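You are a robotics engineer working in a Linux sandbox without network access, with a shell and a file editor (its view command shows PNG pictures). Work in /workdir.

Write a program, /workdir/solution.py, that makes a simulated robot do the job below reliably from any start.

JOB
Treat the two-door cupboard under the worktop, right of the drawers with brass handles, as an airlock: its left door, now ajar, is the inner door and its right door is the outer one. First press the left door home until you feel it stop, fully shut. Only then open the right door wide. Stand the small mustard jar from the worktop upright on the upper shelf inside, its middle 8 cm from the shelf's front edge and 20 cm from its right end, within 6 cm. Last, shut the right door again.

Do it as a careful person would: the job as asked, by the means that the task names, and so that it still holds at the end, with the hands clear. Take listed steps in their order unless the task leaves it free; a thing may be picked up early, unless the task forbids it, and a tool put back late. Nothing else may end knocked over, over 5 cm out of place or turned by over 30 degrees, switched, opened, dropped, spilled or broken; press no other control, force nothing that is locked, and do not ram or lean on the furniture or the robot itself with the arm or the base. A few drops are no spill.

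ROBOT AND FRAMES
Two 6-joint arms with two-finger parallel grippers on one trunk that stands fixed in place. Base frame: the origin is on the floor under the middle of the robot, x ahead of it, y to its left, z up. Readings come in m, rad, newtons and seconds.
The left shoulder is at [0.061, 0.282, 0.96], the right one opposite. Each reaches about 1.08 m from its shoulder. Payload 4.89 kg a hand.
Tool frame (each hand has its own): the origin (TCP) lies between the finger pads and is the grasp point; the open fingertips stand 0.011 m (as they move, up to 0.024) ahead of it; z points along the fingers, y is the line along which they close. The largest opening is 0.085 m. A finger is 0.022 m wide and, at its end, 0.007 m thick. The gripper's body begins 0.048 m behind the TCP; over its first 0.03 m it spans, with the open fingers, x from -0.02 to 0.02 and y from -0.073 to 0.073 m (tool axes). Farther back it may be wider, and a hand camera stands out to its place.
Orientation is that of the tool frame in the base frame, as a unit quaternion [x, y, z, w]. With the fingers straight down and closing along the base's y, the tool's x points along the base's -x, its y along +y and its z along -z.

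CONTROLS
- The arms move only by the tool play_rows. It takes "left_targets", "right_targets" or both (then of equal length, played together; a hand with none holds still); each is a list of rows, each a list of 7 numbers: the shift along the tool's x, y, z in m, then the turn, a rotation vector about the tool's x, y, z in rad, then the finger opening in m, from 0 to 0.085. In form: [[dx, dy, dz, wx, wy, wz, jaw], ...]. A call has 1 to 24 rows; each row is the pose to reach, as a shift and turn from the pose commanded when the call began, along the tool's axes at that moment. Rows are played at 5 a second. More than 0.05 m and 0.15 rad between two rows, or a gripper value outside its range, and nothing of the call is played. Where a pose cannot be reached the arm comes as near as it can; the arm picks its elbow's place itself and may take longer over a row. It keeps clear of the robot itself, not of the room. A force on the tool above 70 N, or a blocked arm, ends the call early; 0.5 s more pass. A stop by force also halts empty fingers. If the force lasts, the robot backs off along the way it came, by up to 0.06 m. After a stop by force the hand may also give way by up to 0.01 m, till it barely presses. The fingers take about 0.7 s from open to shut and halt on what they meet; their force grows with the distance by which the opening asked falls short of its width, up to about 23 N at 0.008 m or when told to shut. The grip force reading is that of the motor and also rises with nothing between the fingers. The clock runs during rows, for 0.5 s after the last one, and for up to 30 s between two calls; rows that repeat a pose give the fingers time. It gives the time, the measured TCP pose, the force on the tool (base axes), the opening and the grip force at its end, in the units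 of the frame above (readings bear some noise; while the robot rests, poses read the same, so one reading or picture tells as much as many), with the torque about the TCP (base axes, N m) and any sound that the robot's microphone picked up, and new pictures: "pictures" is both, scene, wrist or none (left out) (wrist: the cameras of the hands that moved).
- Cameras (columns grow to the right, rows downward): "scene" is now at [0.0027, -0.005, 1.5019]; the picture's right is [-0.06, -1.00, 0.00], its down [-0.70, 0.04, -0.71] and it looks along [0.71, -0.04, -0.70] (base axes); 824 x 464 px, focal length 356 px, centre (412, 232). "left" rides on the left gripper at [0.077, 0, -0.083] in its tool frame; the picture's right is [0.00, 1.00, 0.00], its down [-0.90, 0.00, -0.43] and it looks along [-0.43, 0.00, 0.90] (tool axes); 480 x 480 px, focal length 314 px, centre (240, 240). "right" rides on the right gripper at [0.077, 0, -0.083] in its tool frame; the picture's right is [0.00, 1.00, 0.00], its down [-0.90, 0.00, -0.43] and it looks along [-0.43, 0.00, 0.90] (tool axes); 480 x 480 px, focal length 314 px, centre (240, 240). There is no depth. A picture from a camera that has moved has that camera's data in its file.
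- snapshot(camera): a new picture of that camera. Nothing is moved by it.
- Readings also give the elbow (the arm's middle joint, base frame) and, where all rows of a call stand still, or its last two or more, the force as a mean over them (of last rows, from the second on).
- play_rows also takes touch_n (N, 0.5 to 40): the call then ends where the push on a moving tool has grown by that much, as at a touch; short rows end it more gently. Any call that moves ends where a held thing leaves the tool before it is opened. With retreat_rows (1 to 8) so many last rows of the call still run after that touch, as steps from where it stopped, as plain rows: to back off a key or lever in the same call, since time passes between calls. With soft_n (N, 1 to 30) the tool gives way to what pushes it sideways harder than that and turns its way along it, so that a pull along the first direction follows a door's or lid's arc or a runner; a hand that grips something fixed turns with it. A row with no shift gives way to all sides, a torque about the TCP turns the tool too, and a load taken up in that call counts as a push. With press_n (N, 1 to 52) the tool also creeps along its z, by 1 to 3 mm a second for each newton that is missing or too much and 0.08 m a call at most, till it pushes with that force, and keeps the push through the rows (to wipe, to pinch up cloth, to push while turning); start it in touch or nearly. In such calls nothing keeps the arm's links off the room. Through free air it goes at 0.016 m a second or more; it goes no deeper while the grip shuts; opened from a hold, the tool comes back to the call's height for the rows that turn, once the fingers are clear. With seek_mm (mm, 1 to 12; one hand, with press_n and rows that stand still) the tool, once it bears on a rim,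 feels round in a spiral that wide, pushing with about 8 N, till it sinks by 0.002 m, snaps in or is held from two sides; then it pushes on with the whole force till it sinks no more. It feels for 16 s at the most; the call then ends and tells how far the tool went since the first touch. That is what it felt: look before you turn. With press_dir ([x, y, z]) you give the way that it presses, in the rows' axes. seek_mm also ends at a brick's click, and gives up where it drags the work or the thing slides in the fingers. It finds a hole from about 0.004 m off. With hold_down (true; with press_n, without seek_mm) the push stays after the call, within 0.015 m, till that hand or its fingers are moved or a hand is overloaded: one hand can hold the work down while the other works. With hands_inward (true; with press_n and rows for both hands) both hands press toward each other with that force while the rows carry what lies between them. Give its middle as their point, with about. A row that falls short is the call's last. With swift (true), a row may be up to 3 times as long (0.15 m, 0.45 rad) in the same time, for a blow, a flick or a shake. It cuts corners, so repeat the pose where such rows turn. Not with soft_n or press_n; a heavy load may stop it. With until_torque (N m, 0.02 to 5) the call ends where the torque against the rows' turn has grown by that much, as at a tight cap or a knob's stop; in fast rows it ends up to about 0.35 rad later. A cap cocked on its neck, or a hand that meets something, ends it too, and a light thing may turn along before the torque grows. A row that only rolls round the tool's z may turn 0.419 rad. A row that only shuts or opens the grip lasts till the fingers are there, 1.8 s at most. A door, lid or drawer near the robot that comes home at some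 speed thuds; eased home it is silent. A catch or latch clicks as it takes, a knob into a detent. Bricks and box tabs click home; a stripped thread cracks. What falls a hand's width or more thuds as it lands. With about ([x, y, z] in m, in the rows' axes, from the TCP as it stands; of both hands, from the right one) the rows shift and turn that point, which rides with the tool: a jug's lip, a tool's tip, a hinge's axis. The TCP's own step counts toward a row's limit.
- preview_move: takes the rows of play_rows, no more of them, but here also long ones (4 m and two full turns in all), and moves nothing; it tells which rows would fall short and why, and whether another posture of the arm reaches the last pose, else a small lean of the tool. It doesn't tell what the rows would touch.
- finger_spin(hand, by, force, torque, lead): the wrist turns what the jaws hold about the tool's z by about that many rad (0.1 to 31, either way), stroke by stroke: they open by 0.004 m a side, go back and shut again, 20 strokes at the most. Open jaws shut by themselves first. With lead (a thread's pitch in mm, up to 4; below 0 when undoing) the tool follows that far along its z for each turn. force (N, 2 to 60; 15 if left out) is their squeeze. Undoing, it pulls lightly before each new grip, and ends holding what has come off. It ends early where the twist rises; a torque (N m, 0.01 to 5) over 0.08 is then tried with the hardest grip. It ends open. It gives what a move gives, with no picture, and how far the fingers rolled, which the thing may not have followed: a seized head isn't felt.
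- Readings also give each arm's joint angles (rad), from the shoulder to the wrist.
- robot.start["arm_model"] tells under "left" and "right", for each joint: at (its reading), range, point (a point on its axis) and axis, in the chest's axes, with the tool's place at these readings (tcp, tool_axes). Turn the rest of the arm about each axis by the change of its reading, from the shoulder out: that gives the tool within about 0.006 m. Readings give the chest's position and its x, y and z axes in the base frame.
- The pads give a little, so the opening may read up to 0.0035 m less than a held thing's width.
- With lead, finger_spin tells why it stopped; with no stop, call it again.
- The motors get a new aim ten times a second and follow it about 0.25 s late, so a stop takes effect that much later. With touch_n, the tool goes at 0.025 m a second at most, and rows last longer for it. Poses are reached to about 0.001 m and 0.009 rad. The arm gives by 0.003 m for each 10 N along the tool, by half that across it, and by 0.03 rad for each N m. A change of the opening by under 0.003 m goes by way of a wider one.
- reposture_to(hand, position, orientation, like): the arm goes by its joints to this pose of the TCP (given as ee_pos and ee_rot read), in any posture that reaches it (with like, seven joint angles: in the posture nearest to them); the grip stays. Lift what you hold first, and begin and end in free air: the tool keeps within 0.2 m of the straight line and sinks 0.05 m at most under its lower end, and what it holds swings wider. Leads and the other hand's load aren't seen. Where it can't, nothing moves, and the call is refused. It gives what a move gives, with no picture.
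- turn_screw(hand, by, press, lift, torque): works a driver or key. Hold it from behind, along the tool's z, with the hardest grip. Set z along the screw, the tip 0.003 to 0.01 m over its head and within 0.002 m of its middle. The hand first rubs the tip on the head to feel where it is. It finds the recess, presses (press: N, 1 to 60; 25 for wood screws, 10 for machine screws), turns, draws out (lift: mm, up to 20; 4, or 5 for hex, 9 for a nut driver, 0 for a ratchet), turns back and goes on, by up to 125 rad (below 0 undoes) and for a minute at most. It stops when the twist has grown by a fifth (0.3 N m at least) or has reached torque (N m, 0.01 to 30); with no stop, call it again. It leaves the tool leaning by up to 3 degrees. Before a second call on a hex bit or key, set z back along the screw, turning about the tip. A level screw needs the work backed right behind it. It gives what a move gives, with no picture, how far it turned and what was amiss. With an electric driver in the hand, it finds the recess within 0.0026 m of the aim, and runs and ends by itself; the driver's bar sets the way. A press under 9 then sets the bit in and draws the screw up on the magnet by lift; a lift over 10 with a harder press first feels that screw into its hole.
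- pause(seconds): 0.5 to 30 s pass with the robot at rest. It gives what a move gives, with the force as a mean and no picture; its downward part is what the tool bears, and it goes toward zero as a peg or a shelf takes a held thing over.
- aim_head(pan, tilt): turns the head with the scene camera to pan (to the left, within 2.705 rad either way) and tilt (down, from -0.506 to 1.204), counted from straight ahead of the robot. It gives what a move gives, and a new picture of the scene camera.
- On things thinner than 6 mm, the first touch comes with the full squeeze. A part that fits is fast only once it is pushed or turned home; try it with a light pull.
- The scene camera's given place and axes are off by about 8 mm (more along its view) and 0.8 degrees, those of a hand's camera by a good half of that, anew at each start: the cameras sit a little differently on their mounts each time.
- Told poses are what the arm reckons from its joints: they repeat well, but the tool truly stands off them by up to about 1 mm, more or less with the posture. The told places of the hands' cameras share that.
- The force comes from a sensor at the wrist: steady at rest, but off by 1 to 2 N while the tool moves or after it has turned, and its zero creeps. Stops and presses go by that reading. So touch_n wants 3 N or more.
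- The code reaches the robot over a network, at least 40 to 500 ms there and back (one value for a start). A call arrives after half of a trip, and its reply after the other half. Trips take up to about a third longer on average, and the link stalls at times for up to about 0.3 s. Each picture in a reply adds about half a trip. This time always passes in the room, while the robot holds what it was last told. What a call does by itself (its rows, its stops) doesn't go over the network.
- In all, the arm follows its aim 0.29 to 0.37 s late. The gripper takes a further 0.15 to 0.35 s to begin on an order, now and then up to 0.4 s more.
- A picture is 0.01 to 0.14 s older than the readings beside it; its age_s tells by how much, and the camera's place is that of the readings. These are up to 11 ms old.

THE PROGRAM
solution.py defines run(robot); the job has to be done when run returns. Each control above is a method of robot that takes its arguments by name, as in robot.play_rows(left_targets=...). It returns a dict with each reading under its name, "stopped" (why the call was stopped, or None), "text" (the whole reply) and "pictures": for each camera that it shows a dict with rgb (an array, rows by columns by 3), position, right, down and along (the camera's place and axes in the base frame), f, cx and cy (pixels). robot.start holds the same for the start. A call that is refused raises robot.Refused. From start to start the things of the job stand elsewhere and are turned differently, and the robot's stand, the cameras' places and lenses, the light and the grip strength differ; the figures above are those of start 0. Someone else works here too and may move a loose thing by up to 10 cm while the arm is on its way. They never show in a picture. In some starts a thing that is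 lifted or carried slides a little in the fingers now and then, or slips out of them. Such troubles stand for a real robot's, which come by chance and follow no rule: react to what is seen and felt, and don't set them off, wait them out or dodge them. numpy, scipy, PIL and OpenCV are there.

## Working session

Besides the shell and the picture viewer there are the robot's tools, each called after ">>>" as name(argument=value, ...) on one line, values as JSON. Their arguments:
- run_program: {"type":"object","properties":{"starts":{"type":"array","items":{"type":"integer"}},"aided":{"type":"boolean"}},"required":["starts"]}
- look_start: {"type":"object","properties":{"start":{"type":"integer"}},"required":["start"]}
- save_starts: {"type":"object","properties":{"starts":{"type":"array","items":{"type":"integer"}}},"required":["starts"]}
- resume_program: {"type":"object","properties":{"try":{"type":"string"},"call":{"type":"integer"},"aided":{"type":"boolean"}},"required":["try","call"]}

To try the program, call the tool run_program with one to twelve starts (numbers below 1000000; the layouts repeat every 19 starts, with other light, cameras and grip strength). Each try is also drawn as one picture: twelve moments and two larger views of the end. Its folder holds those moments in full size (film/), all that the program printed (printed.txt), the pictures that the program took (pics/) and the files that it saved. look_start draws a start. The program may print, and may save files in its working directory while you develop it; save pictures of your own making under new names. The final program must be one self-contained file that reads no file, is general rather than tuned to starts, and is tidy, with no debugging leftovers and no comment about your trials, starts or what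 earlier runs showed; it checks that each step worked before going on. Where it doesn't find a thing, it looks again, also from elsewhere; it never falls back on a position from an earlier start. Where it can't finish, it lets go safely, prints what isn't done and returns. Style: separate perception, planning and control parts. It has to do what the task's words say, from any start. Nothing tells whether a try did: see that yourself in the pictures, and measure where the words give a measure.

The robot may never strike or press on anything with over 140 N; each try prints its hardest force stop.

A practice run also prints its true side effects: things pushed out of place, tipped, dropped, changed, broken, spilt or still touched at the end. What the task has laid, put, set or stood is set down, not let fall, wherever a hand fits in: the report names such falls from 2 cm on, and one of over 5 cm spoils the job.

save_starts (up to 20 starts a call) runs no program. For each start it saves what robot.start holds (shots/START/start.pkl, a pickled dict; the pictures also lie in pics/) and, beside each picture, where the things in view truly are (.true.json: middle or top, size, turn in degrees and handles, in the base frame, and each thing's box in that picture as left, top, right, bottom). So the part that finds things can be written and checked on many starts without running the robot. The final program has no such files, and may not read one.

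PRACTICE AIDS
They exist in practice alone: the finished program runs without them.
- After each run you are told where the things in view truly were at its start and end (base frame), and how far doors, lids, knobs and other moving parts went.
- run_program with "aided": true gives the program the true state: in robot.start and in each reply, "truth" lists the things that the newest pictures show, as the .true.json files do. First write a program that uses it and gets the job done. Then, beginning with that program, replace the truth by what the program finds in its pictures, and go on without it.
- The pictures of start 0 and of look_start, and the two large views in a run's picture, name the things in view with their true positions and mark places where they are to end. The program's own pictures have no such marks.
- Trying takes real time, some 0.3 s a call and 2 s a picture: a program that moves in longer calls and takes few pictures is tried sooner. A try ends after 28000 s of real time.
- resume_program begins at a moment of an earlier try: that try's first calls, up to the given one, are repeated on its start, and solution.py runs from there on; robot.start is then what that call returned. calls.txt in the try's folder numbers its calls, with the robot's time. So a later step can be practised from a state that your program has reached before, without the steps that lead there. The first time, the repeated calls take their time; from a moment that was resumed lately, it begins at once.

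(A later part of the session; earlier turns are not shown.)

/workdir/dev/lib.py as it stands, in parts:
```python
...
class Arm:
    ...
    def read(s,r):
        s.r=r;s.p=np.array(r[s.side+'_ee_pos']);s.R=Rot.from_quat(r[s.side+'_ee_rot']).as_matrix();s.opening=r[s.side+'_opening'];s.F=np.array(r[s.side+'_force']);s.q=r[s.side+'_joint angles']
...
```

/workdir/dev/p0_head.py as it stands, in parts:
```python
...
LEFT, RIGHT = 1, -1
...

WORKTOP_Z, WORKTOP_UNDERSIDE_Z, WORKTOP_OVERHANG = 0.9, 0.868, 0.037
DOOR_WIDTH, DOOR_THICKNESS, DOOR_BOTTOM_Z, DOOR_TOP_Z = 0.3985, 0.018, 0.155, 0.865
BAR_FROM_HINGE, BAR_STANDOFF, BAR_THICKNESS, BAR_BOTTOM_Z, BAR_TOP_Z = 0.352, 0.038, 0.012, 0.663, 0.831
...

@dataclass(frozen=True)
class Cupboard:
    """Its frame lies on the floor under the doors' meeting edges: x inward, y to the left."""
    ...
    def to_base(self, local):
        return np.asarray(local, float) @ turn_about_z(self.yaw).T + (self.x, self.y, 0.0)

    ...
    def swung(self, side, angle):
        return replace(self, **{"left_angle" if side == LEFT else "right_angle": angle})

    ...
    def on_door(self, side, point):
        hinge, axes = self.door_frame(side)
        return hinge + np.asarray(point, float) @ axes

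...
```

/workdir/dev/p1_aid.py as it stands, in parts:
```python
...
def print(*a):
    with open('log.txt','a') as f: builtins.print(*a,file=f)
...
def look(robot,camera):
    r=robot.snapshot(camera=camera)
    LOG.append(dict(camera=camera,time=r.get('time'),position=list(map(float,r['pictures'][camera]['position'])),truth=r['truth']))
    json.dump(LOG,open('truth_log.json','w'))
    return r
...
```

>>> run_program(starts=[0,1,2,3,4,5,6,7,9,10], aided=true)

```text
start 0: the program ran to its end; ended at 145 s after 79 calls; force stops 0; side effects: none; picture: runs/006_start0/film.png
truly, at the start (base frame, m): left crockery cupboard door middle [0.725, 0.358, 0.511], turned to 20.0 degrees (shut 0.0, open 108.0); right crockery cupboard door middle [0.794, -0.049, 0.511], turned to 0.0 degrees (shut 0.0, open 108.0); mustard jar middle [1.015, 0.189, 0.943], turned -92.0 degrees; wire hook hanger middle [0.898, -0.35, 0.945], turned -90.0 degrees; lid middle [1.015, 0.189, 0.983], turned -92.0 degrees; radish sprout middle [0.931, -0.41, 0.967], turned -68.0 degrees
truly, at the end (base frame, m): left crockery cupboard door middle [0.794, 0.349, 0.511], turned to -0.0 degrees (shut 0.0, open 108.0); right crockery cupboard door middle [0.794, -0.049, 0.511], turned to -0.0 degrees (shut 0.0, open 108.0)
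truly, parts that move: left crockery cupboard door turns from 0 (shut) to 108 (open) degrees: 20 at the start, -0 to 20 on the way, -0 at the end; right crockery cupboard door turns from 0 (shut) to 108 (open) degrees: 0 at the start, 0 to 98.3 on the way, -0 at the end

start 1: the program ran to its end; ended at 151 s after 79 calls; force stops 0; side effects: none; picture: runs/006_start1/film.png
truly, at the start (base frame, m): left crockery cupboard door middle [0.625, 0.408, 0.511], turned to 20.0 degrees (shut 0.0, open 108.0); right crockery cupboard door middle [0.694, 0.001, 0.511], turned to 0.0 degrees (shut 0.0, open 108.0); mustard jar middle [0.794, 0.264, 0.943], turned -113.0 degrees; lid middle [0.794, 0.264, 0.983], turned -113.0 degrees; wire hook hanger middle [0.798, -0.3, 0.945], turned -90.0 degrees; radish sprout middle [0.831, -0.36, 0.967], turned -68.0 degrees; cress leaf middle [0.802, -0.402, 0.953], turned -53.0 degrees; cress sprig middle [0.839, -0.382, 0.966], turned 171.0 degrees; lettuce leaf middle [0.832, -0.401, 0.967], turned 70.0 degrees; pak choi leaf middle [0.793, -0.439, 0.957], turned 76.0 degrees; cress sprig middle [0.812, -0.423, 0.949], turned -80.0 degrees; radish sprout middle [0.804, -0.446, 0.972], turned -169.0 degrees; cress leaf middle [0.809, -0.435, 0.95], turned -124.0 degrees; cress sprig middle [0.866, -0.378, 0.954], turned -47.0 degrees; cress sprig middle [0.831, -0.429, 0.96], turned -90.0 degrees; cress sprig middle [0.852, -0.412, 0.986], turned -74.0 degrees
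truly, at the end (base frame, m): left crockery cupboard door middle [0.694, 0.399, 0.511], turned to -0.0 degrees (shut 0.0, open 108.0); right crockery cupboard door middle [0.694, 0.001, 0.511], turned to -0.0 degrees (shut 0.0, open 108.0); wire hook hanger middle [0.798, -0.3, 0.945], turned -90.0 degrees; pak choi leaf middle [0.793, -0.439, 0.957], turned 76.0 degrees; cress leaf middle [0.802, -0.402, 0.953], turned -53.0 degrees; radish sprout middle [0.831, -0.36, 0.967], turned -68.0 degrees; pak choi leaf middle [0.803, -0.461, 0.965], turned -164.0 degrees; lettuce leaf middle [0.832, -0.401, 0.967], turned 70.0 degrees; cress sprig middle [0.839, -0.382, 0.966], turned 171.0 degrees; cress sprig middle [0.823, -0.45, 0.982], turned 50.0 degrees; cress sprig middle [0.831, -0.429, 0.96], turned -90.0 degrees
truly, parts that move: left crockery cupboard door turns from 0 (shut) to 108 (open) degrees: 20 at the start, -0 to 20 on the way, -0 at the end; right crockery cupboard door turns from 0 (shut) to 108 (open) degrees: 0 at the start, 0 to 98 on the way, -0 at the end

start 2: the program ran to its end; ended at 158 s after 79 calls; force stops 0; side effects: none; picture: runs/006_start2/film.png
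truly, at the start (base frame, m): left crockery cupboard door middle [0.675, 0.358, 0.511], turned to 20.0 degrees (shut 0.0, open 108.0); right crockery cupboard door middle [0.744, -0.049, 0.511], turned to 0.0 degrees (shut 0.0, open 108.0); mustard jar middle [0.847, 0.17, 0.943], turned 80.0 degrees; wire hook hanger middle [0.848, -0.35, 0.945], turned -90.0 degrees; lid middle [0.847, 0.17, 0.983], turned 80.0 degrees
truly, at the end (base frame, m): left crockery cupboard door middle [0.744, 0.349, 0.511], turned to -0.0 degrees (shut 0.0, open 108.0); right crockery cupboard door middle [0.744, -0.049, 0.511], turned to -0.0 degrees (shut 0.0, open 108.0)
truly, parts that move: left crockery cupboard door turns from 0 (shut) to 108 (open) degrees: 20 at the start, -0 to 20 on the way, -0 at the end; right crockery cupboard door turns from 0 (shut) to 108 (open) degrees: 0 at the start, 0 to 98.3 on the way, -0 at the end

start 3: the program ran to its end; ended at 159 s after 79 calls; force stops 0; side effects: none; picture: runs/006_start3/film.png
truly, at the start (base frame, m): left crockery cupboard door middle [0.725, 0.358, 0.511], turned to 20.0 degrees (shut 0.0, open 108.0); right crockery cupboard door middle [0.794, -0.049, 0.511], turned to 0.0 degrees (shut 0.0, open 108.0); mustard jar middle [0.894, 0.121, 0.943], turned -126.0 degrees; lid middle [0.894, 0.121, 0.983], turned -126.0 degrees
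truly, at the end (base frame, m): left crockery cupboard door middle [0.794, 0.349, 0.511], turned to -0.0 degrees (shut 0.0, open 108.0); right crockery cupboard door middle [0.794, -0.049, 0.511], turned to -0.0 degrees (shut 0.0, open 108.0)
truly, parts that move: left crockery cupboard door turns from 0 (shut) to 108 (open) degrees: 20 at the start, -0 to 20 on the way, -0 at the end; right crockery cupboard door turns from 0 (shut) to 108 (open) degrees: 0 at the start, 0 to 98 on the way, -0 at the end

start 4: the program ran to its end; ended at 163 s after 79 calls; force stops 0; side effects: none; picture: runs/006_start4/film.png
truly, at the start (base frame, m): left crockery cupboard door middle [0.625, 0.408, 0.511], turned to 20.0 degrees (shut 0.0, open 108.0); right crockery cupboard door middle [0.694, 0.001, 0.511], turned to 0.0 degrees (shut 0.0, open 108.0); mustard jar middle [0.899, 0.159, 0.943], turned 33.0 degrees; wire hook hanger middle [0.798, -0.299, 0.945], turned -90.0 degrees; radish sprout middle [0.831, -0.36, 0.967], turned -68.0 degrees; cress sprig middle [0.839, -0.382, 0.966], turned 171.0 degrees; pak choi leaf middle [0.793, -0.439, 0.957], turned 76.0 degrees; lettuce leaf middle [0.832, -0.401, 0.967], turned 70.0 degrees; cress sprig middle [0.852, -0.412, 0.986], turned -74.0 degrees; cress sprig middle [0.831, -0.429, 0.96], turned -90.0 degrees; cress sprig middle [0.824, -0.449, 0.982], turned 50.0 degrees; pak choi leaf middle [0.803, -0.46, 0.965], turned -164.0 degrees; lettuce leaf middle [0.825, -0.435, 0.937], turned 33.0 degrees
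truly, at the end (base frame, m): left crockery cupboard door middle [0.694, 0.399, 0.511], turned to -0.0 degrees (shut 0.0, open 108.0); right crockery cupboard door middle [0.694, 0.001, 0.511], turned to -0.0 degrees (shut 0.0, open 108.0); wire hook hanger middle [0.798, -0.299, 0.945], turned -90.0 degrees; cress leaf middle [0.802, -0.402, 0.953], turned -53.0 degrees; radish sprout middle [0.831, -0.36, 0.967], turned -68.0 degrees; pak choi leaf middle [0.803, -0.46, 0.965], turned -164.0 degrees; cress sprig middle [0.813, -0.423, 0.949], turned -80.0 degrees; lettuce leaf middle [0.832, -0.401, 0.967], turned 70.0 degrees; cress sprig middle [0.839, -0.382, 0.966], turned 171.0 degrees; cress sprig middle [0.824, -0.449, 0.982], turned 50.0 degrees
truly, parts that move: left crockery cupboard door turns from 0 (shut) to 108 (open) degrees: 20 at the start, -0 to 20 on the way, -0 at the end; right crockery cupboard door turns from 0 (shut) to 108 (open) degrees: 0 at the start, 0 to 97.5 on the way, -0 at the end

start 5: the program ran to its end; ended at 155 s after 79 calls; force stops 0; side effects: none; picture: runs/006_start5/film.png
truly, at the start (base frame, m): left crockery cupboard door middle [0.625, 0.358, 0.511], turned to 20.0 degrees (shut 0.0, open 108.0); right crockery cupboard door middle [0.694, -0.049, 0.511], turned to 0.0 degrees (shut 0.0, open 108.0); mustard jar middle [0.869, 0.208, 0.943], turned -139.0 degrees; wire hook hanger middle [0.798, -0.35, 0.945], turned -90.0 degrees; lid middle [0.869, 0.208, 0.983], turned -139.0 degrees; radish sprout middle [0.831, -0.41, 0.967], turned -68.0 degrees; cress sprig middle [0.839, -0.432, 0.966], turned 171.0 degrees; cress leaf middle [0.802, -0.452, 0.953], turned -53.0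 degrees; lettuce leaf middle [0.832, -0.451, 0.967], turned 70.0 degrees; pak choi leaf middle [0.793, -0.489, 0.957], turned 76.0 degrees; cress sprig middle [0.866, -0.428, 0.954], turned -47.0 degrees; radish sprout middle [0.804, -0.496, 0.972], turned -169.0 degrees; cress sprig middle [0.852, -0.462, 0.986], turned -74.0 degrees; cress sprig middle [0.831, -0.479, 0.96], turned -90.0 degrees; cress sprig middle [0.823, -0.5, 0.982], turned 50.0 degrees; pak choi leaf middle [0.803, -0.511, 0.965], turned -164.0 degrees
truly, at the end (base frame, m): left crockery cupboard door middle [0.694, 0.349, 0.511], turned to -0.0 degrees (shut 0.0, open 108.0); right crockery cupboard door middle [0.694, -0.049, 0.511], turned to -0.0 degrees (shut 0.0, open 108.0); wire hook hanger middle [0.798, -0.35, 0.945], turned -90.0 degrees; cress leaf middle [0.802, -0.452, 0.953], turned -53.0 degrees; pak choi leaf middle [0.793, -0.489, 0.957], turned 76.0 degrees
truly, parts that move: left crockery cupboard door turns from 0 (shut) to 108 (open) degrees: 20 at the start, -0 to 20 on the way, -0 at the end; right crockery cupboard door turns from 0 (shut) to 108 (open) degrees: 0 at the start, 0 to 98.1 on the way, -0 at the end; kitchen scale tare button slides from 0 (shut) to 2 (open) mm: -0 at the start, -0 to -0 on the way, -0 at the end

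start 6: the program ran to its end; ended at 158 s after 79 calls; force stops 0; side effects: none; picture: runs/006_start6/film.png
truly, at the start (base frame, m): left crockery cupboard door middle [0.625, 0.358, 0.511], turned to 20.0 degrees (shut 0.0, open 108.0); right crockery cupboard door middle [0.694, -0.049, 0.511], turned to 0.0 degrees (shut 0.0, open 108.0); mustard jar middle [0.79, 0.137, 0.943], turned 153.0 degrees; wire hook hanger middle [0.798, -0.349, 0.945], turned -90.0 degrees; lid middle [0.79, 0.137, 0.983], turned 153.0 degrees; radish sprout middle [0.831, -0.41, 0.967], turned -68.0 degrees; cress sprig middle [0.839, -0.432, 0.966], turned 171.0 degrees
truly, at the end (base frame, m): left crockery cupboard door middle [0.694, 0.349, 0.511], turned to -0.0 degrees (shut 0.0, open 108.0); right crockery cupboard door middle [0.694, -0.049, 0.511], turned to -0.0 degrees (shut 0.0, open 108.0); wire hook hanger middle [0.798, -0.349, 0.945], turned -90.0 degrees
truly, parts that move: left crockery cupboard door turns from 0 (shut) to 108 (open) degrees: 20 at the start, -0 to 20 on the way, -0 at the end; right crockery cupboard door turns from 0 (shut) to 108 (open) degrees: 0 at the start, 0 to 97.9 on the way, -0 at the end

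start 7: the program ran to its end; ended at 153 s after 79 calls; force stops 0; side effects: none; picture: runs/006_start7/film.png
truly, at the start (base frame, m): left crockery cupboard door middle [0.725, 0.358, 0.511], turned to 20.0 degrees (shut 0.0, open 108.0); right crockery cupboard door middle [0.794, -0.049, 0.511], turned to 0.0 degrees (shut 0.0, open 108.0); mustard jar middle [0.989, 0.262, 0.943], turned -22.0 degrees; top crockery cupboard shelf top [1.082, 0.15, 0.52], turned -90.0 degrees
truly, at the end (base frame, m): left crockery cupboard door middle [0.794, 0.349, 0.511], turned to -0.0 degrees (shut 0.0, open 108.0); right crockery cupboard door middle [0.794, -0.049, 0.511], turned to -0.0 degrees (shut 0.0, open 108.0)
truly, parts that move: left crockery cupboard door turns from 0 (shut) to 108 (open) degrees: 20 at the start, -0 to 20 on the way, -0 at the end; right crockery cupboard door turns from 0 (shut) to 108 (open) degrees: 0 at the start, 0 to 98 on the way, -0 at the end; kitchen scale tare button slides from 0 (shut) to 2 (open) mm: -0 at the start, -0 to -0 on the way, -0 at the end

start 9: the program ran to its end; ended at 158 s after 79 calls; force stops 0; side effects: none; picture: runs/006_start9/film.png
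truly, at the start (base frame, m): left crockery cupboard door middle [0.675, 0.358, 0.511], turned to 20.0 degrees (shut 0.0, open 108.0); right crockery cupboard door middle [0.744, -0.049, 0.511], turned to 0.0 degrees (shut 0.0, open 108.0); mustard jar middle [0.88, 0.251, 0.943], turned 155.0 degrees; lid middle [0.88, 0.251, 0.983], turned 155.0 degrees; wire hook hanger middle [0.848, -0.35, 0.945], turned -90.0 degrees
truly, at the end (base frame, m): left crockery cupboard door middle [0.744, 0.349, 0.511], turned to -0.0 degrees (shut 0.0, open 108.0); right crockery cupboard door middle [0.744, -0.049, 0.511], turned to -0.0 degrees (shut 0.0, open 108.0)
truly, parts that move: left crockery cupboard door turns from 0 (shut) to 108 (open) degrees: 20 at the start, -0 to 20 on the way, -0 at the end; right crockery cupboard door turns from 0 (shut) to 108 (open) degrees: 0 at the start, 0 to 98.2 on the way, -0 at the end; kitchen scale tare button slides from 0 (shut) to 2 (open) mm: -0 at the start, -0 to -0 on the way, -0 at the end

start 10: the program ran to its end; ended at 153 s after 79 calls; force stops 0; side effects: none; picture: runs/006_start10/film.png
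truly, at the start (base frame, m): left crockery cupboard door middle [0.625, 0.408, 0.511], turned to 20.0 degrees (shut 0.0, open 108.0); right crockery cupboard door middle [0.694, 0.001, 0.511], turned to 0.0 degrees (shut 0.0, open 108.0); mustard jar middle [0.778, 0.255, 0.943], turned 45.0 degrees; lid middle [0.778, 0.255, 0.983], turned 45.0 degrees; wire hook hanger middle [0.798, -0.299, 0.945], turned -90.0 degrees; radish sprout middle [0.831, -0.36, 0.967], turned -68.0 degrees; cress leaf middle [0.802, -0.402, 0.953], turned -53.0 degrees; cress sprig middle [0.839, -0.382, 0.966], turned 171.0 degrees; cress leaf middle [0.826, -0.389, 0.943], turned -116.0 degrees; lettuce leaf middle [0.832, -0.401, 0.967], turned 70.0 degrees; pak choi leaf middle [0.793, -0.439, 0.957], turned 76.0 degrees; cress leaf middle [0.86, -0.359, 0.953], turned -4.0 degrees; cress sprig middle [0.813, -0.423, 0.949], turned -80.0 degrees
truly, at the end (base frame, m): left crockery cupboard door middle [0.694, 0.399, 0.511], turned to -0.0 degrees (shut 0.0, open 108.0); right crockery cupboard door middle [0.694, 0.001, 0.511], turned to -0.0 degrees (shut 0.0, open 108.0); wire hook hanger middle [0.798, -0.299, 0.945], turned -90.0 degrees; pak choi leaf middle [0.793, -0.439, 0.957], turned 76.0 degrees; cress leaf middle [0.802, -0.402, 0.953], turned -53.0 degrees; radish sprout middle [0.804, -0.446, 0.972], turned -169.0 degrees; radish sprout middle [0.831, -0.36, 0.967], turned -68.0 degrees; pak choi leaf middle [0.803, -0.46, 0.965], turned -164.0 degrees; lettuce leaf middle [0.832, -0.401, 0.967], turned 70.0 degrees; cress sprig middle [0.839, -0.382, 0.966], turned 171.0 degrees; cress sprig middle [0.824, -0.449, 0.982], turned 50.0 degrees; cress sprig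 middle [0.831, -0.429, 0.96], turned -90.0 degrees
truly, parts that move: left crockery cupboard door turns from 0 (shut) to 108 (open) degrees: 20 at the start, -0 to 20 on the way, -0 at the end; right crockery cupboard door turns from 0 (shut) to 108 (open) degrees: 0 at the start, 0 to 97.9 on the way, -0 at the end; kitchen scale tare button slides from 0 (shut) to 2 (open) mm: -0 at the start, -0 to -0 on the way, -0 at the end
```

```bash
cd /workdir/runs; ls 006_start0; for i in 0 1 2 3 4 5 6 7 9 10; do echo "$i: $(grep JAR 006_start$i/log.txt | python3 -c "
import sys,re
L=sys.stdin.read().splitlines()
c=[eval(l[4:l.index(' rel')]) for l in L]
print([x[0][:2] for k,x in enumerate(c[:4]) if k==0 or x[0]!=c[k-1][0]],[ (l[l.index(' rel')+5:].replace('.',''),x and x[1]) for l,x in list(zip(L,c))[3:9]], c[-1])")"; done; grep -h "SLIP\|NOT" 006*/log.txt; grep -h "PLAN" 006*/log.txt | sort | uniq -c
```

```text
calls.txt
film
film.png
log.txt
pics
printed.txt
solution.py
truth_log.json
0: [[1.015, 0.189]] [('[ 4 -1 -5]', 0), ('[ 4  0 -5]', 0), ('[ 4  1 -5]', 0), ('[ 4  1 -6]', 0), ('[ 3  1 -9]', 1), ('[ 3  1 -9]', 1)] ([0.902, -0.03, 0.563], 0, [0.52, 0.606])
1: [[0.794, 0.264]] [('[ 3  1 -5]', 0), ('[ 3 -0 -5]', 0), ('[ 2  0 -5]', 0), ('[ 3  0 -5]', 0), ('[ 3  1 -5]', 0), ('[ 3  1 -5]', 0)] ([0.803, 0.021, 0.563], 0, [0.52, 0.606])
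2: [[0.847, 0.17]] [('[ 3  0 -4]', 0), ('[ 3  0 -4]', 0), ('[ 3 -1 -5]', 1), ('[ 3  0 -5]', 0), ('[ 3  1 -4]', 0), ('[ 3  1 -4]', 0)] ([0.852, -0.03, 0.563], 0, [0.52, 0.606])
3: [[0.894, 0.121]] [('[ 3 -0 -6]', 0), ('[ 3 -0 -5]', 0), ('[ 3  0 -5]', 0), ('[ 2  1 -5]', 0), ('[ 3  0 -5]', 0), ('[ 3  1 -6]', 0)] ([0.903, -0.028, 0.563], 0, [0.52, 0.606])
4: [[0.899, 0.159]] [('[ 3 -1 -5]', 0), ('[ 3 -0 -4]', 0), ('[ 3  0 -4]', 0), ('[ 3  0 -5]', 0), ('[ 3  1 -5]', 0), ('[ 3  0 -5]', 0)] ([0.803, 0.021, 0.563], 0, [0.52, 0.606])
5: [[0.869, 0.208]] [('[ 3 -0 -5]', 0), ('[ 3  1 -6]', 0), ('[ 3  1 -6]', 1), ('[ 4  2 -6]', 0), ('[ 4  2 -5]', 0), ('[ 4  1 -6]', 1)] ([0.803, -0.029, 0.563], 0, [0.52, 0.606])
6: [[0.79, 0.137]] [('[ 3  0 -4]', 0), ('[ 3 -1 -4]', 0), ('[ 3 -1 -5]', 0), ('[ 3 -0 -4]', 0), ('[ 3 -0 -5]', 0), ('[ 3  0 -4]', 0)] ([0.802, -0.029, 0.563], 0, [0.52, 0.606])
7: [[0.989, 0.262]] [('[ 3  0 -5]', 0), ('[ 3 -0 -4]', 0), ('[ 3  0 -4]', 0), ('[ 3  1 -5]', 0), ('[ 3  1 -4]', 0), ('[ 3  1 -5]', 0)] ([0.902, -0.028, 0.563], 0, [0.52, 0.606])
9: [[0.88, 0.251]] [('[ 2  1 -5]', 0), ('[ 2 -1 -5]', 1), ('[ 2 -1 -5]', 0), ('[ 2  1 -6]', 0), ('[ 2  0 -6]', 0), ('[ 2 -0 -6]', 0)] ([0.852, -0.029, 0.563], 0, [0.52, 0.606])
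10: [[0.778, 0.255]] [('[ 3  0 -5]', 0), ('[ 4  0 -5]', 0), ('[ 3  0 -4]', 0), ('[ 4  1 -5]', 0), ('[ 3  1 -5]', 0), ('[ 3  0 -5]', 0)] ([0.803, 0.021, 0.563], 0, [0.52, 0.606])
     10 PLAN grasp the jar (0,) 0.063
     10 PLAN pull the handle (0.748, 42, 0) 0.018
     20 PLAN push the door (0.75, 42, 0) 0.037
      2 PLAN reach the shelf (0.0, 10) 0.037
      2 PLAN reach the shelf (0.0, 10) 0.04
      6 PLAN reach the shelf (0.0, 10) 0.044
```

```bash
cd /workdir/runs; for i in 5 0; do sed -n '/PLAN grasp/,/touch True/p' 006_start$i/log.txt | grep -v JAR | cut -c1-100; done; head -24 006_start4/log.txt | cut -c1-110; cd 005_start5/pics; python3 -c "
import cv2,numpy as np,glob
im=[cv2.resize(cv2.imread(x)[::-1,::-1],None,fx=.6,fy=.6,interpolation=cv2.INTER_AREA) for x in ['046_left.png','049_left.png','052_left.png','055_left.png','057_left.png','062_left.png','064_left.png','068_left.png','036_left.png','039_left.png']]
cv2.imwrite('/workdir/v.png',np.vstack([np.hstack(im[:5]),np.hstack(im[5:])]))"
```

```text
PLAN grasp the jar (0,) 0.063
   l 83.9 [0.7971 0.2068 1.0056] err [ 0. -1. -0.] F [0.5, 0.2, -1.1] o 0.0851  
   l 88.8 [0.8659 0.2081 0.9483] err [-0.  0.  0.] F [-0.2, 0.0, -0.2] o 0.0851  
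touch False
   l 91.3 [0.8658 0.2078 0.9485] err [-0. -0.  0.] F [0.6, -0.6, 2.6] o 0.0583  
   l 92.7 [0.8666 0.2081 0.9868] err [ 1.  0. -1.] F [0.3, 0.1, -3.5] o 0.0583  
   l 95.6 [0.7147 0.2078 0.9889] err [-0. -0.  1.] F [0.4, 0.5, -3.1] o 0.0583  
   l 99.3 [ 0.5747 -0.0299  0.9877] err [-0.  0. -0.] F [0.7, 0.3, -4.2] o 0.0583  
   l 105.0 [ 0.7507 -0.0278  0.619 ] err [1. 2. 1.] F [0.8, 0.2, -3.4] o 0.0583  
   l 106.2 [ 0.7992 -0.0307  0.6179] err [ 0. -1. -0.] F [0.4, -0.2, -4.0] o 0.0583  
   l 109.5 [ 0.7992 -0.0304  0.5688] err [ 0. -0. 21.] F [0.3, -0.1, -2.1] o 0.0583  stopped in row 
touch True
PLAN grasp the jar (0,) 0.063
   l 78.0 [0.9442 0.1885 1.0064] err [ 1. -1.  1.] F [-0.3, -1.0, 0.1] o 0.0851  
   l 82.5 [1.0114 0.1898 0.9478] err [-1.  1. -0.] F [-0.7, 0.0, 0.0] o 0.0851  
touch False
   l 84.8 [1.0113 0.1895 0.948 ] err [-0. -0.  0.] F [-0.2, -0.3, 0.0] o 0.0596  
   l 86.2 [1.0126 0.1899 0.9874] err [ 1.  1. -1.] F [-0.5, 0.0, -3.8] o 0.0596  
   l 89.1 [0.8148 0.1885 0.9881] err [-0. -1.  0.] F [0.6, -0.1, -3.5] o 0.0596  
   l 92.2 [ 0.676  -0.031   0.9875] err [ 1. -1. -1.] F [0.0, -0.4, -3.0] o 0.0596  
   l 97.5 [ 0.8497 -0.0298  0.6181] err [0. 0. 0.] F [-0.3, -0.3, -3.0] o 0.0592  
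   l 98.5 [ 0.8987 -0.0302  0.618 ] err [-0. -0. -0.] F [-0.8, -0.6, -3.5] o 0.0592  
   l 101.5 [ 0.8995 -0.0308  0.5718] err [ 0. -1. 24.] F [-0.2, -0.1, -2.1] o 0.0592  stopped in row
touch True
   l 2.1 [0.4402 0.4798 1.1204] err [ 0. -0.  0.] F [0.2, 0.3, 0.3] o 0.085  
   r 4.4 [ 0.4399 -0.2697  1.1203] err [-0.  0.  0.] F [-1.4, 3.5, 0.0] o 0.085  
PLAN push the door (0.75, 42, 0) 0.037
   l 10.1 [0.5361 0.3878 0.7491] err [-2.  1. -1.] F [0.9, 0.6, 0.7] o 0.0  
   l 16.6 [0.6598 0.349  0.7499] err [-30.   0.  -0.] F [-1.6, 0.2, 0.7] o 0.0 click stopped in row 9 (left ha
touch True
plane -1.161866911607995e-06
   l 19.3 [0.5788 0.3487 1.0197] err [-1. -0. -0.] F [0.3, 0.4, 0.5] o 0.0  
   l 21.4 [0.4401 0.4794 1.1199] err [ 0. -1. -0.] F [0.1, -0.4, -0.5] o 0.085  
PLAN pull the handle (0.748, 42, 0) 0.018
   r 25.1 [0.4848 0.1804 0.899 ] err [-0. -0. -1.] F [-2.4, 3.0, -0.4] o 0.085  
   r 27.3 [0.5736 0.1537 0.815 ] err [ 1. -0.  0.] F [-3.2, 4.5, 0.0] o 0.085  
   r 29.6 [0.6171 0.1544 0.775 ] err [-0.  0.  0.] F [-3.2, 4.2, -0.6] o 0.0554  
   r 32.1 [0.6472 0.1537 0.7486] err [ 0. -0.  1.] F [-0.2, 0.0, 0.2] o 0.0554  
touch False
   r 35.0 [0.6471 0.1533 0.7483] err [-0. -0. -0.] F [0.2, -2.7, 1.4] o 0.0117  
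   r 40.3 [0.4304 0.047  0.748 ] err [1. 0. 0.] F [5.1, -2.1, 0.2] o 0.0117  
   r 41.4 [0.4215 0.0376 0.7479] err [ 0. -1. -0.] F [4.6, -3.5, 0.0] o 0.0117  
   r 43.9 [0.4214 0.0375 0.7479] err [-0. -0.  0.] F [-0.6, -0.4, 0.3] o 0.0499  
   r 46.2 [0.3869 0.007  0.9599] err [-1. -1. -0.] F [-0.8, -0.3, -0.5] o 0.0499  
   r 50.7 [0.5052 0.017  0.8969] err [ 1.  1. -0.] F [1.0, -6.5, 0.5] o 0.085  
   r 53.6 [0.5041 0.0157 0.8468] err [-0. -0. -0.] F [-0.1, 0.0, -0.4] o 0.085  
touch False
   r 55.7 [0.5041 0.0157 0.8468] err [0. 0. 0.] F [0.2, -0.5, -0.2] o 0.03  
```

View /workdir/v.png

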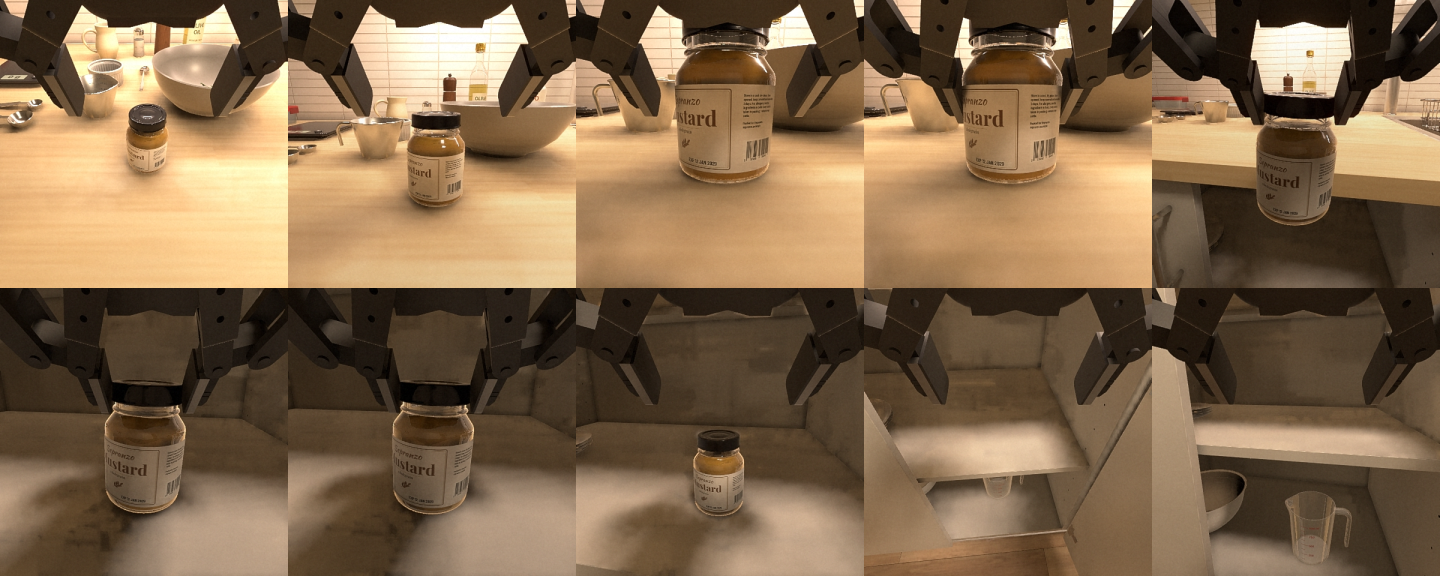

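```bash
cd /workdir/dev; cat > p1_see.py <<'E'

# --------------------------------------------------------------------------------------
# Perception: the cupboard and its shelf by their edges, the jar by its lid and body.
# --------------------------------------------------------------------------------------

class View:
    """One picture with its camera."""

    def __init__(self, picture):
        self.rgb = np.asarray(picture["rgb"], np.float32)
        self.position = np.asarray(picture["position"], float)
        self.axes = np.array([picture["right"], picture["down"], picture["along"]], float)
        self.focal, self.centre = picture["f"], np.array([picture["cx"], picture["cy"]]) - 0.5
        self._edges = {}

    def project(self, points):
        """Pixels of the points; those behind the camera land far outside the picture."""
        local = (points - self.position) @ self.axes.T
        depth = local[..., 2:]
        return np.where(depth > 0.02, self.centre + self.focal * local[..., :2] / np.maximum(depth, 0.02), -1e4)

    def point_at_height(self, pixel, z):
        ray = np.r_[(np.asarray(pixel) - self.centre) / self.focal, 1.0] @ self.axes
        return self.position + ray * (z - self.position[2]) / ray[2]

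    def edges(self, blur):
        """Edge directions as doubled angles, so that steps and thin lines of any contrast count alike."""
        if blur not in self._edges:
            image = np.log(cv2.GaussianBlur(self.rgb.mean(axis=2), (0, 0), 0.9) + 12.0)
            gx, gy = cv2.Scharr(image, -1, 1, 0) / 32, cv2.Scharr(image, -1, 0, 1) / 32
            field = np.dstack([gx * gx - gy * gy, 2 * gx * gy]) / (gx * gx + gy * gy + 0.025 ** 2)[..., None]
            self._edges[blur] = cv2.GaussianBlur(field, (0, 0), blur) * max(1.0, blur / 1.5)
        return self._edges[blur]


def sample(image, pixels):
    """The image's values between its pixels; zero outside it."""
    flat = pixels.reshape(-1, pixels.shape[-2], 2).astype(np.float32)
    values = [cv2.remap(image, flat[first:first + 30000], None, cv2.INTER_LINEAR)
              for first in range(0, len(flat), 30000)]
    return np.concatenate(values).reshape(*pixels.shape[:-1], -1)


def look(robot, camera):
    return View(robot.snapshot(camera=camera)["pictures"][camera])


def edge_support(views, segments, blur):
    """How well the pictures bear out each straight edge in an array (..., 2, 3): 0 for none, 1 for full."""
    share = np.linspace(0.03, 0.97, 16)[:, None]
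    start, span = segments[..., :1, :], segments[..., 1:, :] - segments[..., :1, :]
    total = seen = 0.0
    for view in views:
        pixels = view.project(start + share * span)
        tx, ty = np.moveaxis(view.project(start + (share + 0.01) * span) - pixels, -1, 0)
        field = sample(view.edges(blur), pixels)
        total += ((field[..., 0] * (ty * ty - tx * tx) - field[..., 1] * 2 * tx * ty)
                  / (tx * tx + ty * ty + 1e-9)).sum(axis=-1)
        seen += ((pixels > 0) & (pixels < view.rgb.shape[1::-1])).all(axis=-1).sum(axis=-1)
    return total / np.maximum(seen, len(share) * len(views) / 2)


def worktop_edges(cupboard):
    return cupboard.to_base([[(-WORKTOP_OVERHANG, y, z), (-WORKTOP_OVERHANG, y + 0.4, z)]
                             for z in (WORKTOP_Z, WORKTOP_UNDERSIDE_Z) for y in (-0.6, -0.2, 0.2)])


def door_edges(cupboard, side):
    """Hinge side, free side, bottom and top of a door's face, and both sides of its bar."""
    outline = [[(along, 0, DOOR_BOTTOM_Z), (along, 0, DOOR_TOP_Z)] for along in (0, DOOR_WIDTH)]
    outline += [[(0, 0, z), (DOOR_WIDTH, 0, z)] for z in (DOOR_BOTTOM_Z, DOOR_TOP_Z)]
    bar = [[(along, BAR_STANDOFF, BAR_BOTTOM_Z), (along, BAR_STANDOFF, BAR_TOP_Z)]
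           for along in (BAR_FROM_HINGE - BAR_THICKNESS / 2, BAR_FROM_HINGE + BAR_THICKNESS / 2)]
    return cupboard.on_door(side, outline + bar)


def cupboard_edges(cupboard):
    return np.vstack([worktop_edges(cupboard), door_edges(cupboard, LEFT), door_edges(cupboard, RIGHT)])

E
cat > data.py <<'E'
import glob,json,cv2,numpy as np,pickle,os
exec(open('/workdir/dev/p0_head.py').read().replace('@dataclass','@dataclass'))
exec(open('/workdir/dev/p1_see.py').read())
def pic(f):
    p=json.load(open(f[:-4]+'.json'));p['rgb']=cv2.imread(f)[...,::-1];v=View(p);v.name=f;return v
def stand(i):
    for t in json.load(open(f'/workdir/shots/{i%19}/pics/000_scene.true.json'))['things']:
        if t['name'].startswith('right crock'): return t['pivot'][0],t['pivot'][1]+0.3985
def aided(run):
    log=json.load(open(run+'/truth_log.json'));fs=sorted(glob.glob(run+'/pics/*.png'))[4:]
    assert len(fs)==len(log)
    return fs,[{t['name']:t for t in l['truth']} for l in log]
RUNS=sorted(glob.glob('/workdir/runs/00[56]_start*'))
def num(r): return int(r.split('start')[-1])
def draw(v,segs,k=1):
    im=cv2.resize(v.rgb[...,::-1].astype(np.uint8),None,fx=k,fy=k,interpolation=cv2.INTER_CUBIC)
    for s in segs:
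        for p in v.project(np.linspace(s[0],s[1],12)):
            if abs(p).max()<3000: cv2.circle(im,tuple(np.round((p+.5)*k-.5).astype(int)),1,(0,255,0),-1)
    return im
E
python3 - <<'E'
from data import *
rows=[]
for r in ['/workdir/runs/005_start15','/workdir/runs/005_start8']:
    fs,T=aided(r);c=Cupboard(*stand(num(r)),0,20)
    ims=[draw(pic(fs[0]),cupboard_edges(c))[:,130:690]]+[draw(pic(fs[k]),cupboard_edges(c if k<3 else c.swung(LEFT,0)))[::-1,::-1][16:] for k in (1,2,3)]
    rows.append(np.hstack(ims))
cv2.imwrite('/workdir/v.png',np.vstack(rows))
E
```

```text
(no output)
```

View /workdir/v.png

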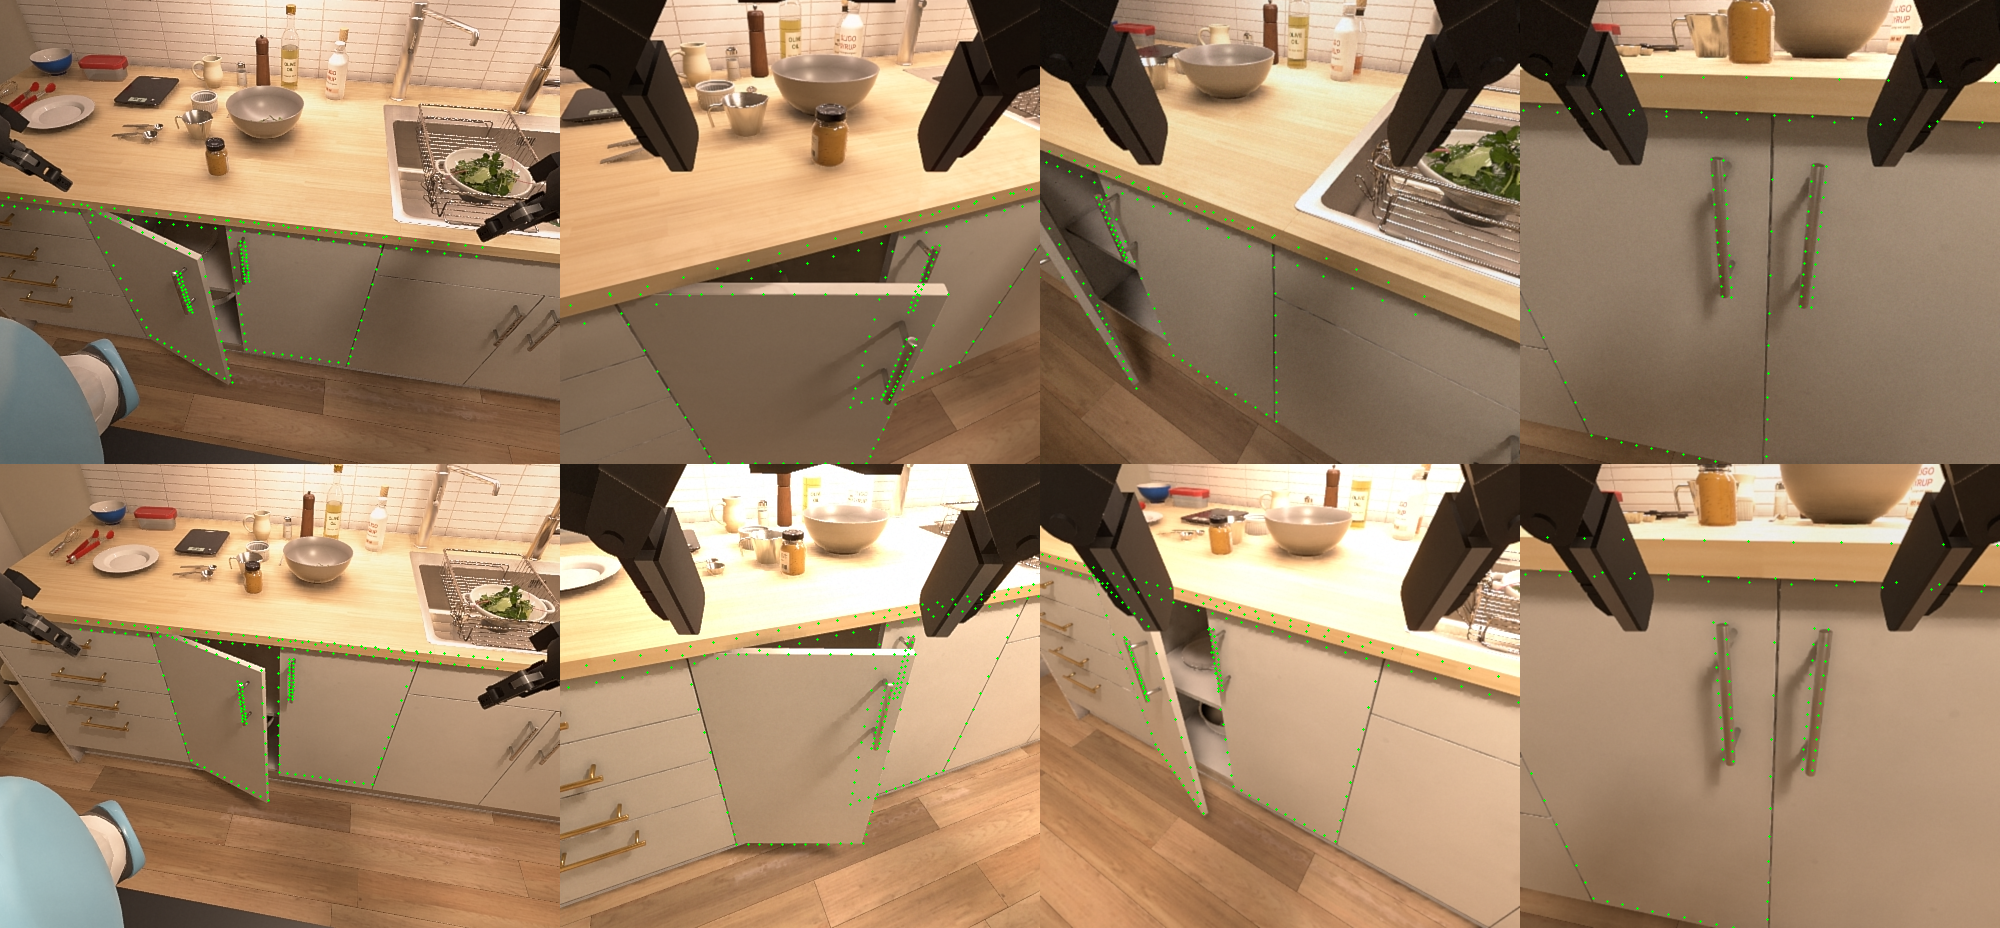

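```bash
cd /workdir/dev; python3 - <<'E'
from data import *
D=[]
for r in RUNS:
    fs,T=aided(r);D.append((Cupboard(*stand(num(r)),0,20),[pic(f) for f in fs[:8]]))
def fit(name,fn,p0,idx):
    def cost(p,b): return -np.mean([edge_support([V[i]],fn(c,*p),b).mean() for c,V in D for i in idx])
    p=p0
    for b in (6,3,2):
        r=minimize(cost,p,args=(b,),method='Nelder-Mead',options=dict(xatol=3e-4,fatol=1e-3,initial_simplex=np.vstack([p,p+0.005*np.eye(len(p))])));p=r.x
    print(name,p.round(4),round(r.fun,3))
fit('worktop',lambda c,o,z1,z2:c.to_base([[(-o,y,z),(-o,y+.4,z)] for z in(z1,z2) for y in(-.6,-.2,.2)]),np.array([.02,.9,.868]),[0,1,2,3])
fit('door bottom',lambda c,z:c.on_door(RIGHT,[[(0,0,z),(.39,0,z)]]),np.array([.155]),[0,2,3])
fit('door top',lambda c,z:c.on_door(LEFT,[[(0.1,0,z),(.39,0,z)],[(0.1,-.018,z),(.39,-.018,z)]]),np.array([.865]),[0,1])
fit('shelf',lambda c,x,z,t:c.to_base([[(x,-.37,z-d),(x,-.05,z-d)] for d in(0,t)]),np.array([.037,.52,.018]),[5,6,7])
# camera errors: per view best x,y
for c,V in D:
    out=[]
    for i in (0,1,2,3):
        cc=c if i<3 else c.swung(LEFT,0)
        f=lambda p,b:-edge_support([V[i]],np.vstack([door_edges(replace(cc,x=c.x+p[0],y=c.y+p[1]),s) for s in(LEFT,RIGHT)]),b).mean()
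        p=np.zeros(2)
        for b in (4,2): p=minimize(f,p,args=(b,),method='Nelder-Mead',options=dict(xatol=3e-4,fatol=1e-3,initial_simplex=np.vstack([p,p+0.005*np.eye(2)]))).x
        out.append((p*1000).round())
    print(*out)
E
```

```text
worktop [0.0166 0.8656 0.8657] -0.508
door bottom [0.1239] -0.399
door top [0.8659] -0.838
shelf [ 0.0328  0.5013 -0.    ] -0.637
[-14.   4.] [-2. -2.] [-4.  1.] [3. 3.]
[4. 8.] [ 5. -1.] [2. 2.] [ 5. -0.]
[-16.  -5.] [-0. -2.] [-10.  -9.] [-5. -4.]
[-10.  21.] [-3.  2.] [-6. -3.] [-4.  1.]
[-14. -19.] [5. 7.] [ 1. -4.] [ 3. -2.]
[-1.  7.] [5. 3.] [-0. -6.] [ 0. -2.]
[4. 5.] [-3.  5.] [-9. -3.] [-7.  1.]
[-12.  -8.] [-1.  1.] [-7. -5.] [-4.  0.]
[-12.  -7.] [ 2. -6.] [3. 0.] [6. 1.]
[4. 8.] [ 4. -1.] [2. 2.] [ 6. -1.]
[-14.   7.] [ 3. -7.] [-0. -6.] [ 1. -4.]
[-17.  10.] [-3.  2.] [-10.  -1.] [-6.  3.]
[ -5. -13.] [-11.   6.] [-11.   6.] [-2.  7.]
```

```bash
cd /workdir/dev; sed -i 's/= 0.9, 0.868, 0.037/= 0.9, 0.87, 0.02/; s/0.3985, 0.018, 0.155, 0.865/0.3985, 0.018, 0.156, 0.866/' p0_head.py; python3 - <<'E'
from data import *
def toolview(v):
    import copy
    w=copy.copy(v);w.position=np.array([0.077,0,-0.083]);a=np.radians(25.5);w.axes=np.array([[0,1,0],[-np.cos(a),0,-np.sin(a)],[-np.sin(a),0,np.cos(a)]]);return w
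s=pickle.load(open('/workdir/shots/0/start.pkl','rb'))
for side in ('left','right'):
    R=Rotation.from_quat(s[side+'_ee_rot']).as_matrix();p=s['pictures'][side];print(R.T@(p['position']-np.array(s[side+'_ee_pos'])),R.T@p['along'])
P=np.array([(-0.011,0.0425,-0.027),(-0.011,0.0425,0.011),(0.011,0.0425,0.011),(0.011,0.0495,0.011),(0.011,0.056,-0.027)])
segs=[np.array([P[i],P[i+1]])*[1,sg,1] for i in range(4) for sg in(1,-1)]
ims=[]
for r in RUNS[:3]:
    fs,T=aided(r);v=toolview(pic(fs[9]));v.rgb=255*(v.rgb/255)**0.6;ims.append(draw(v,segs,3)[810:1290][::-1,::-1])
cv2.imwrite('/workdir/v.png',np.vstack(ims[:2]))
E
```

```text
[ 0.07659925 -0.0004532  -0.0836    ] [-4.30800538e-01  1.61600538e-04  9.02400000e-01]
[ 0.07723409  0.00024537 -0.08335463] [-4.30397875e-01 -6.37402125e-04  9.02562598e-01]
```

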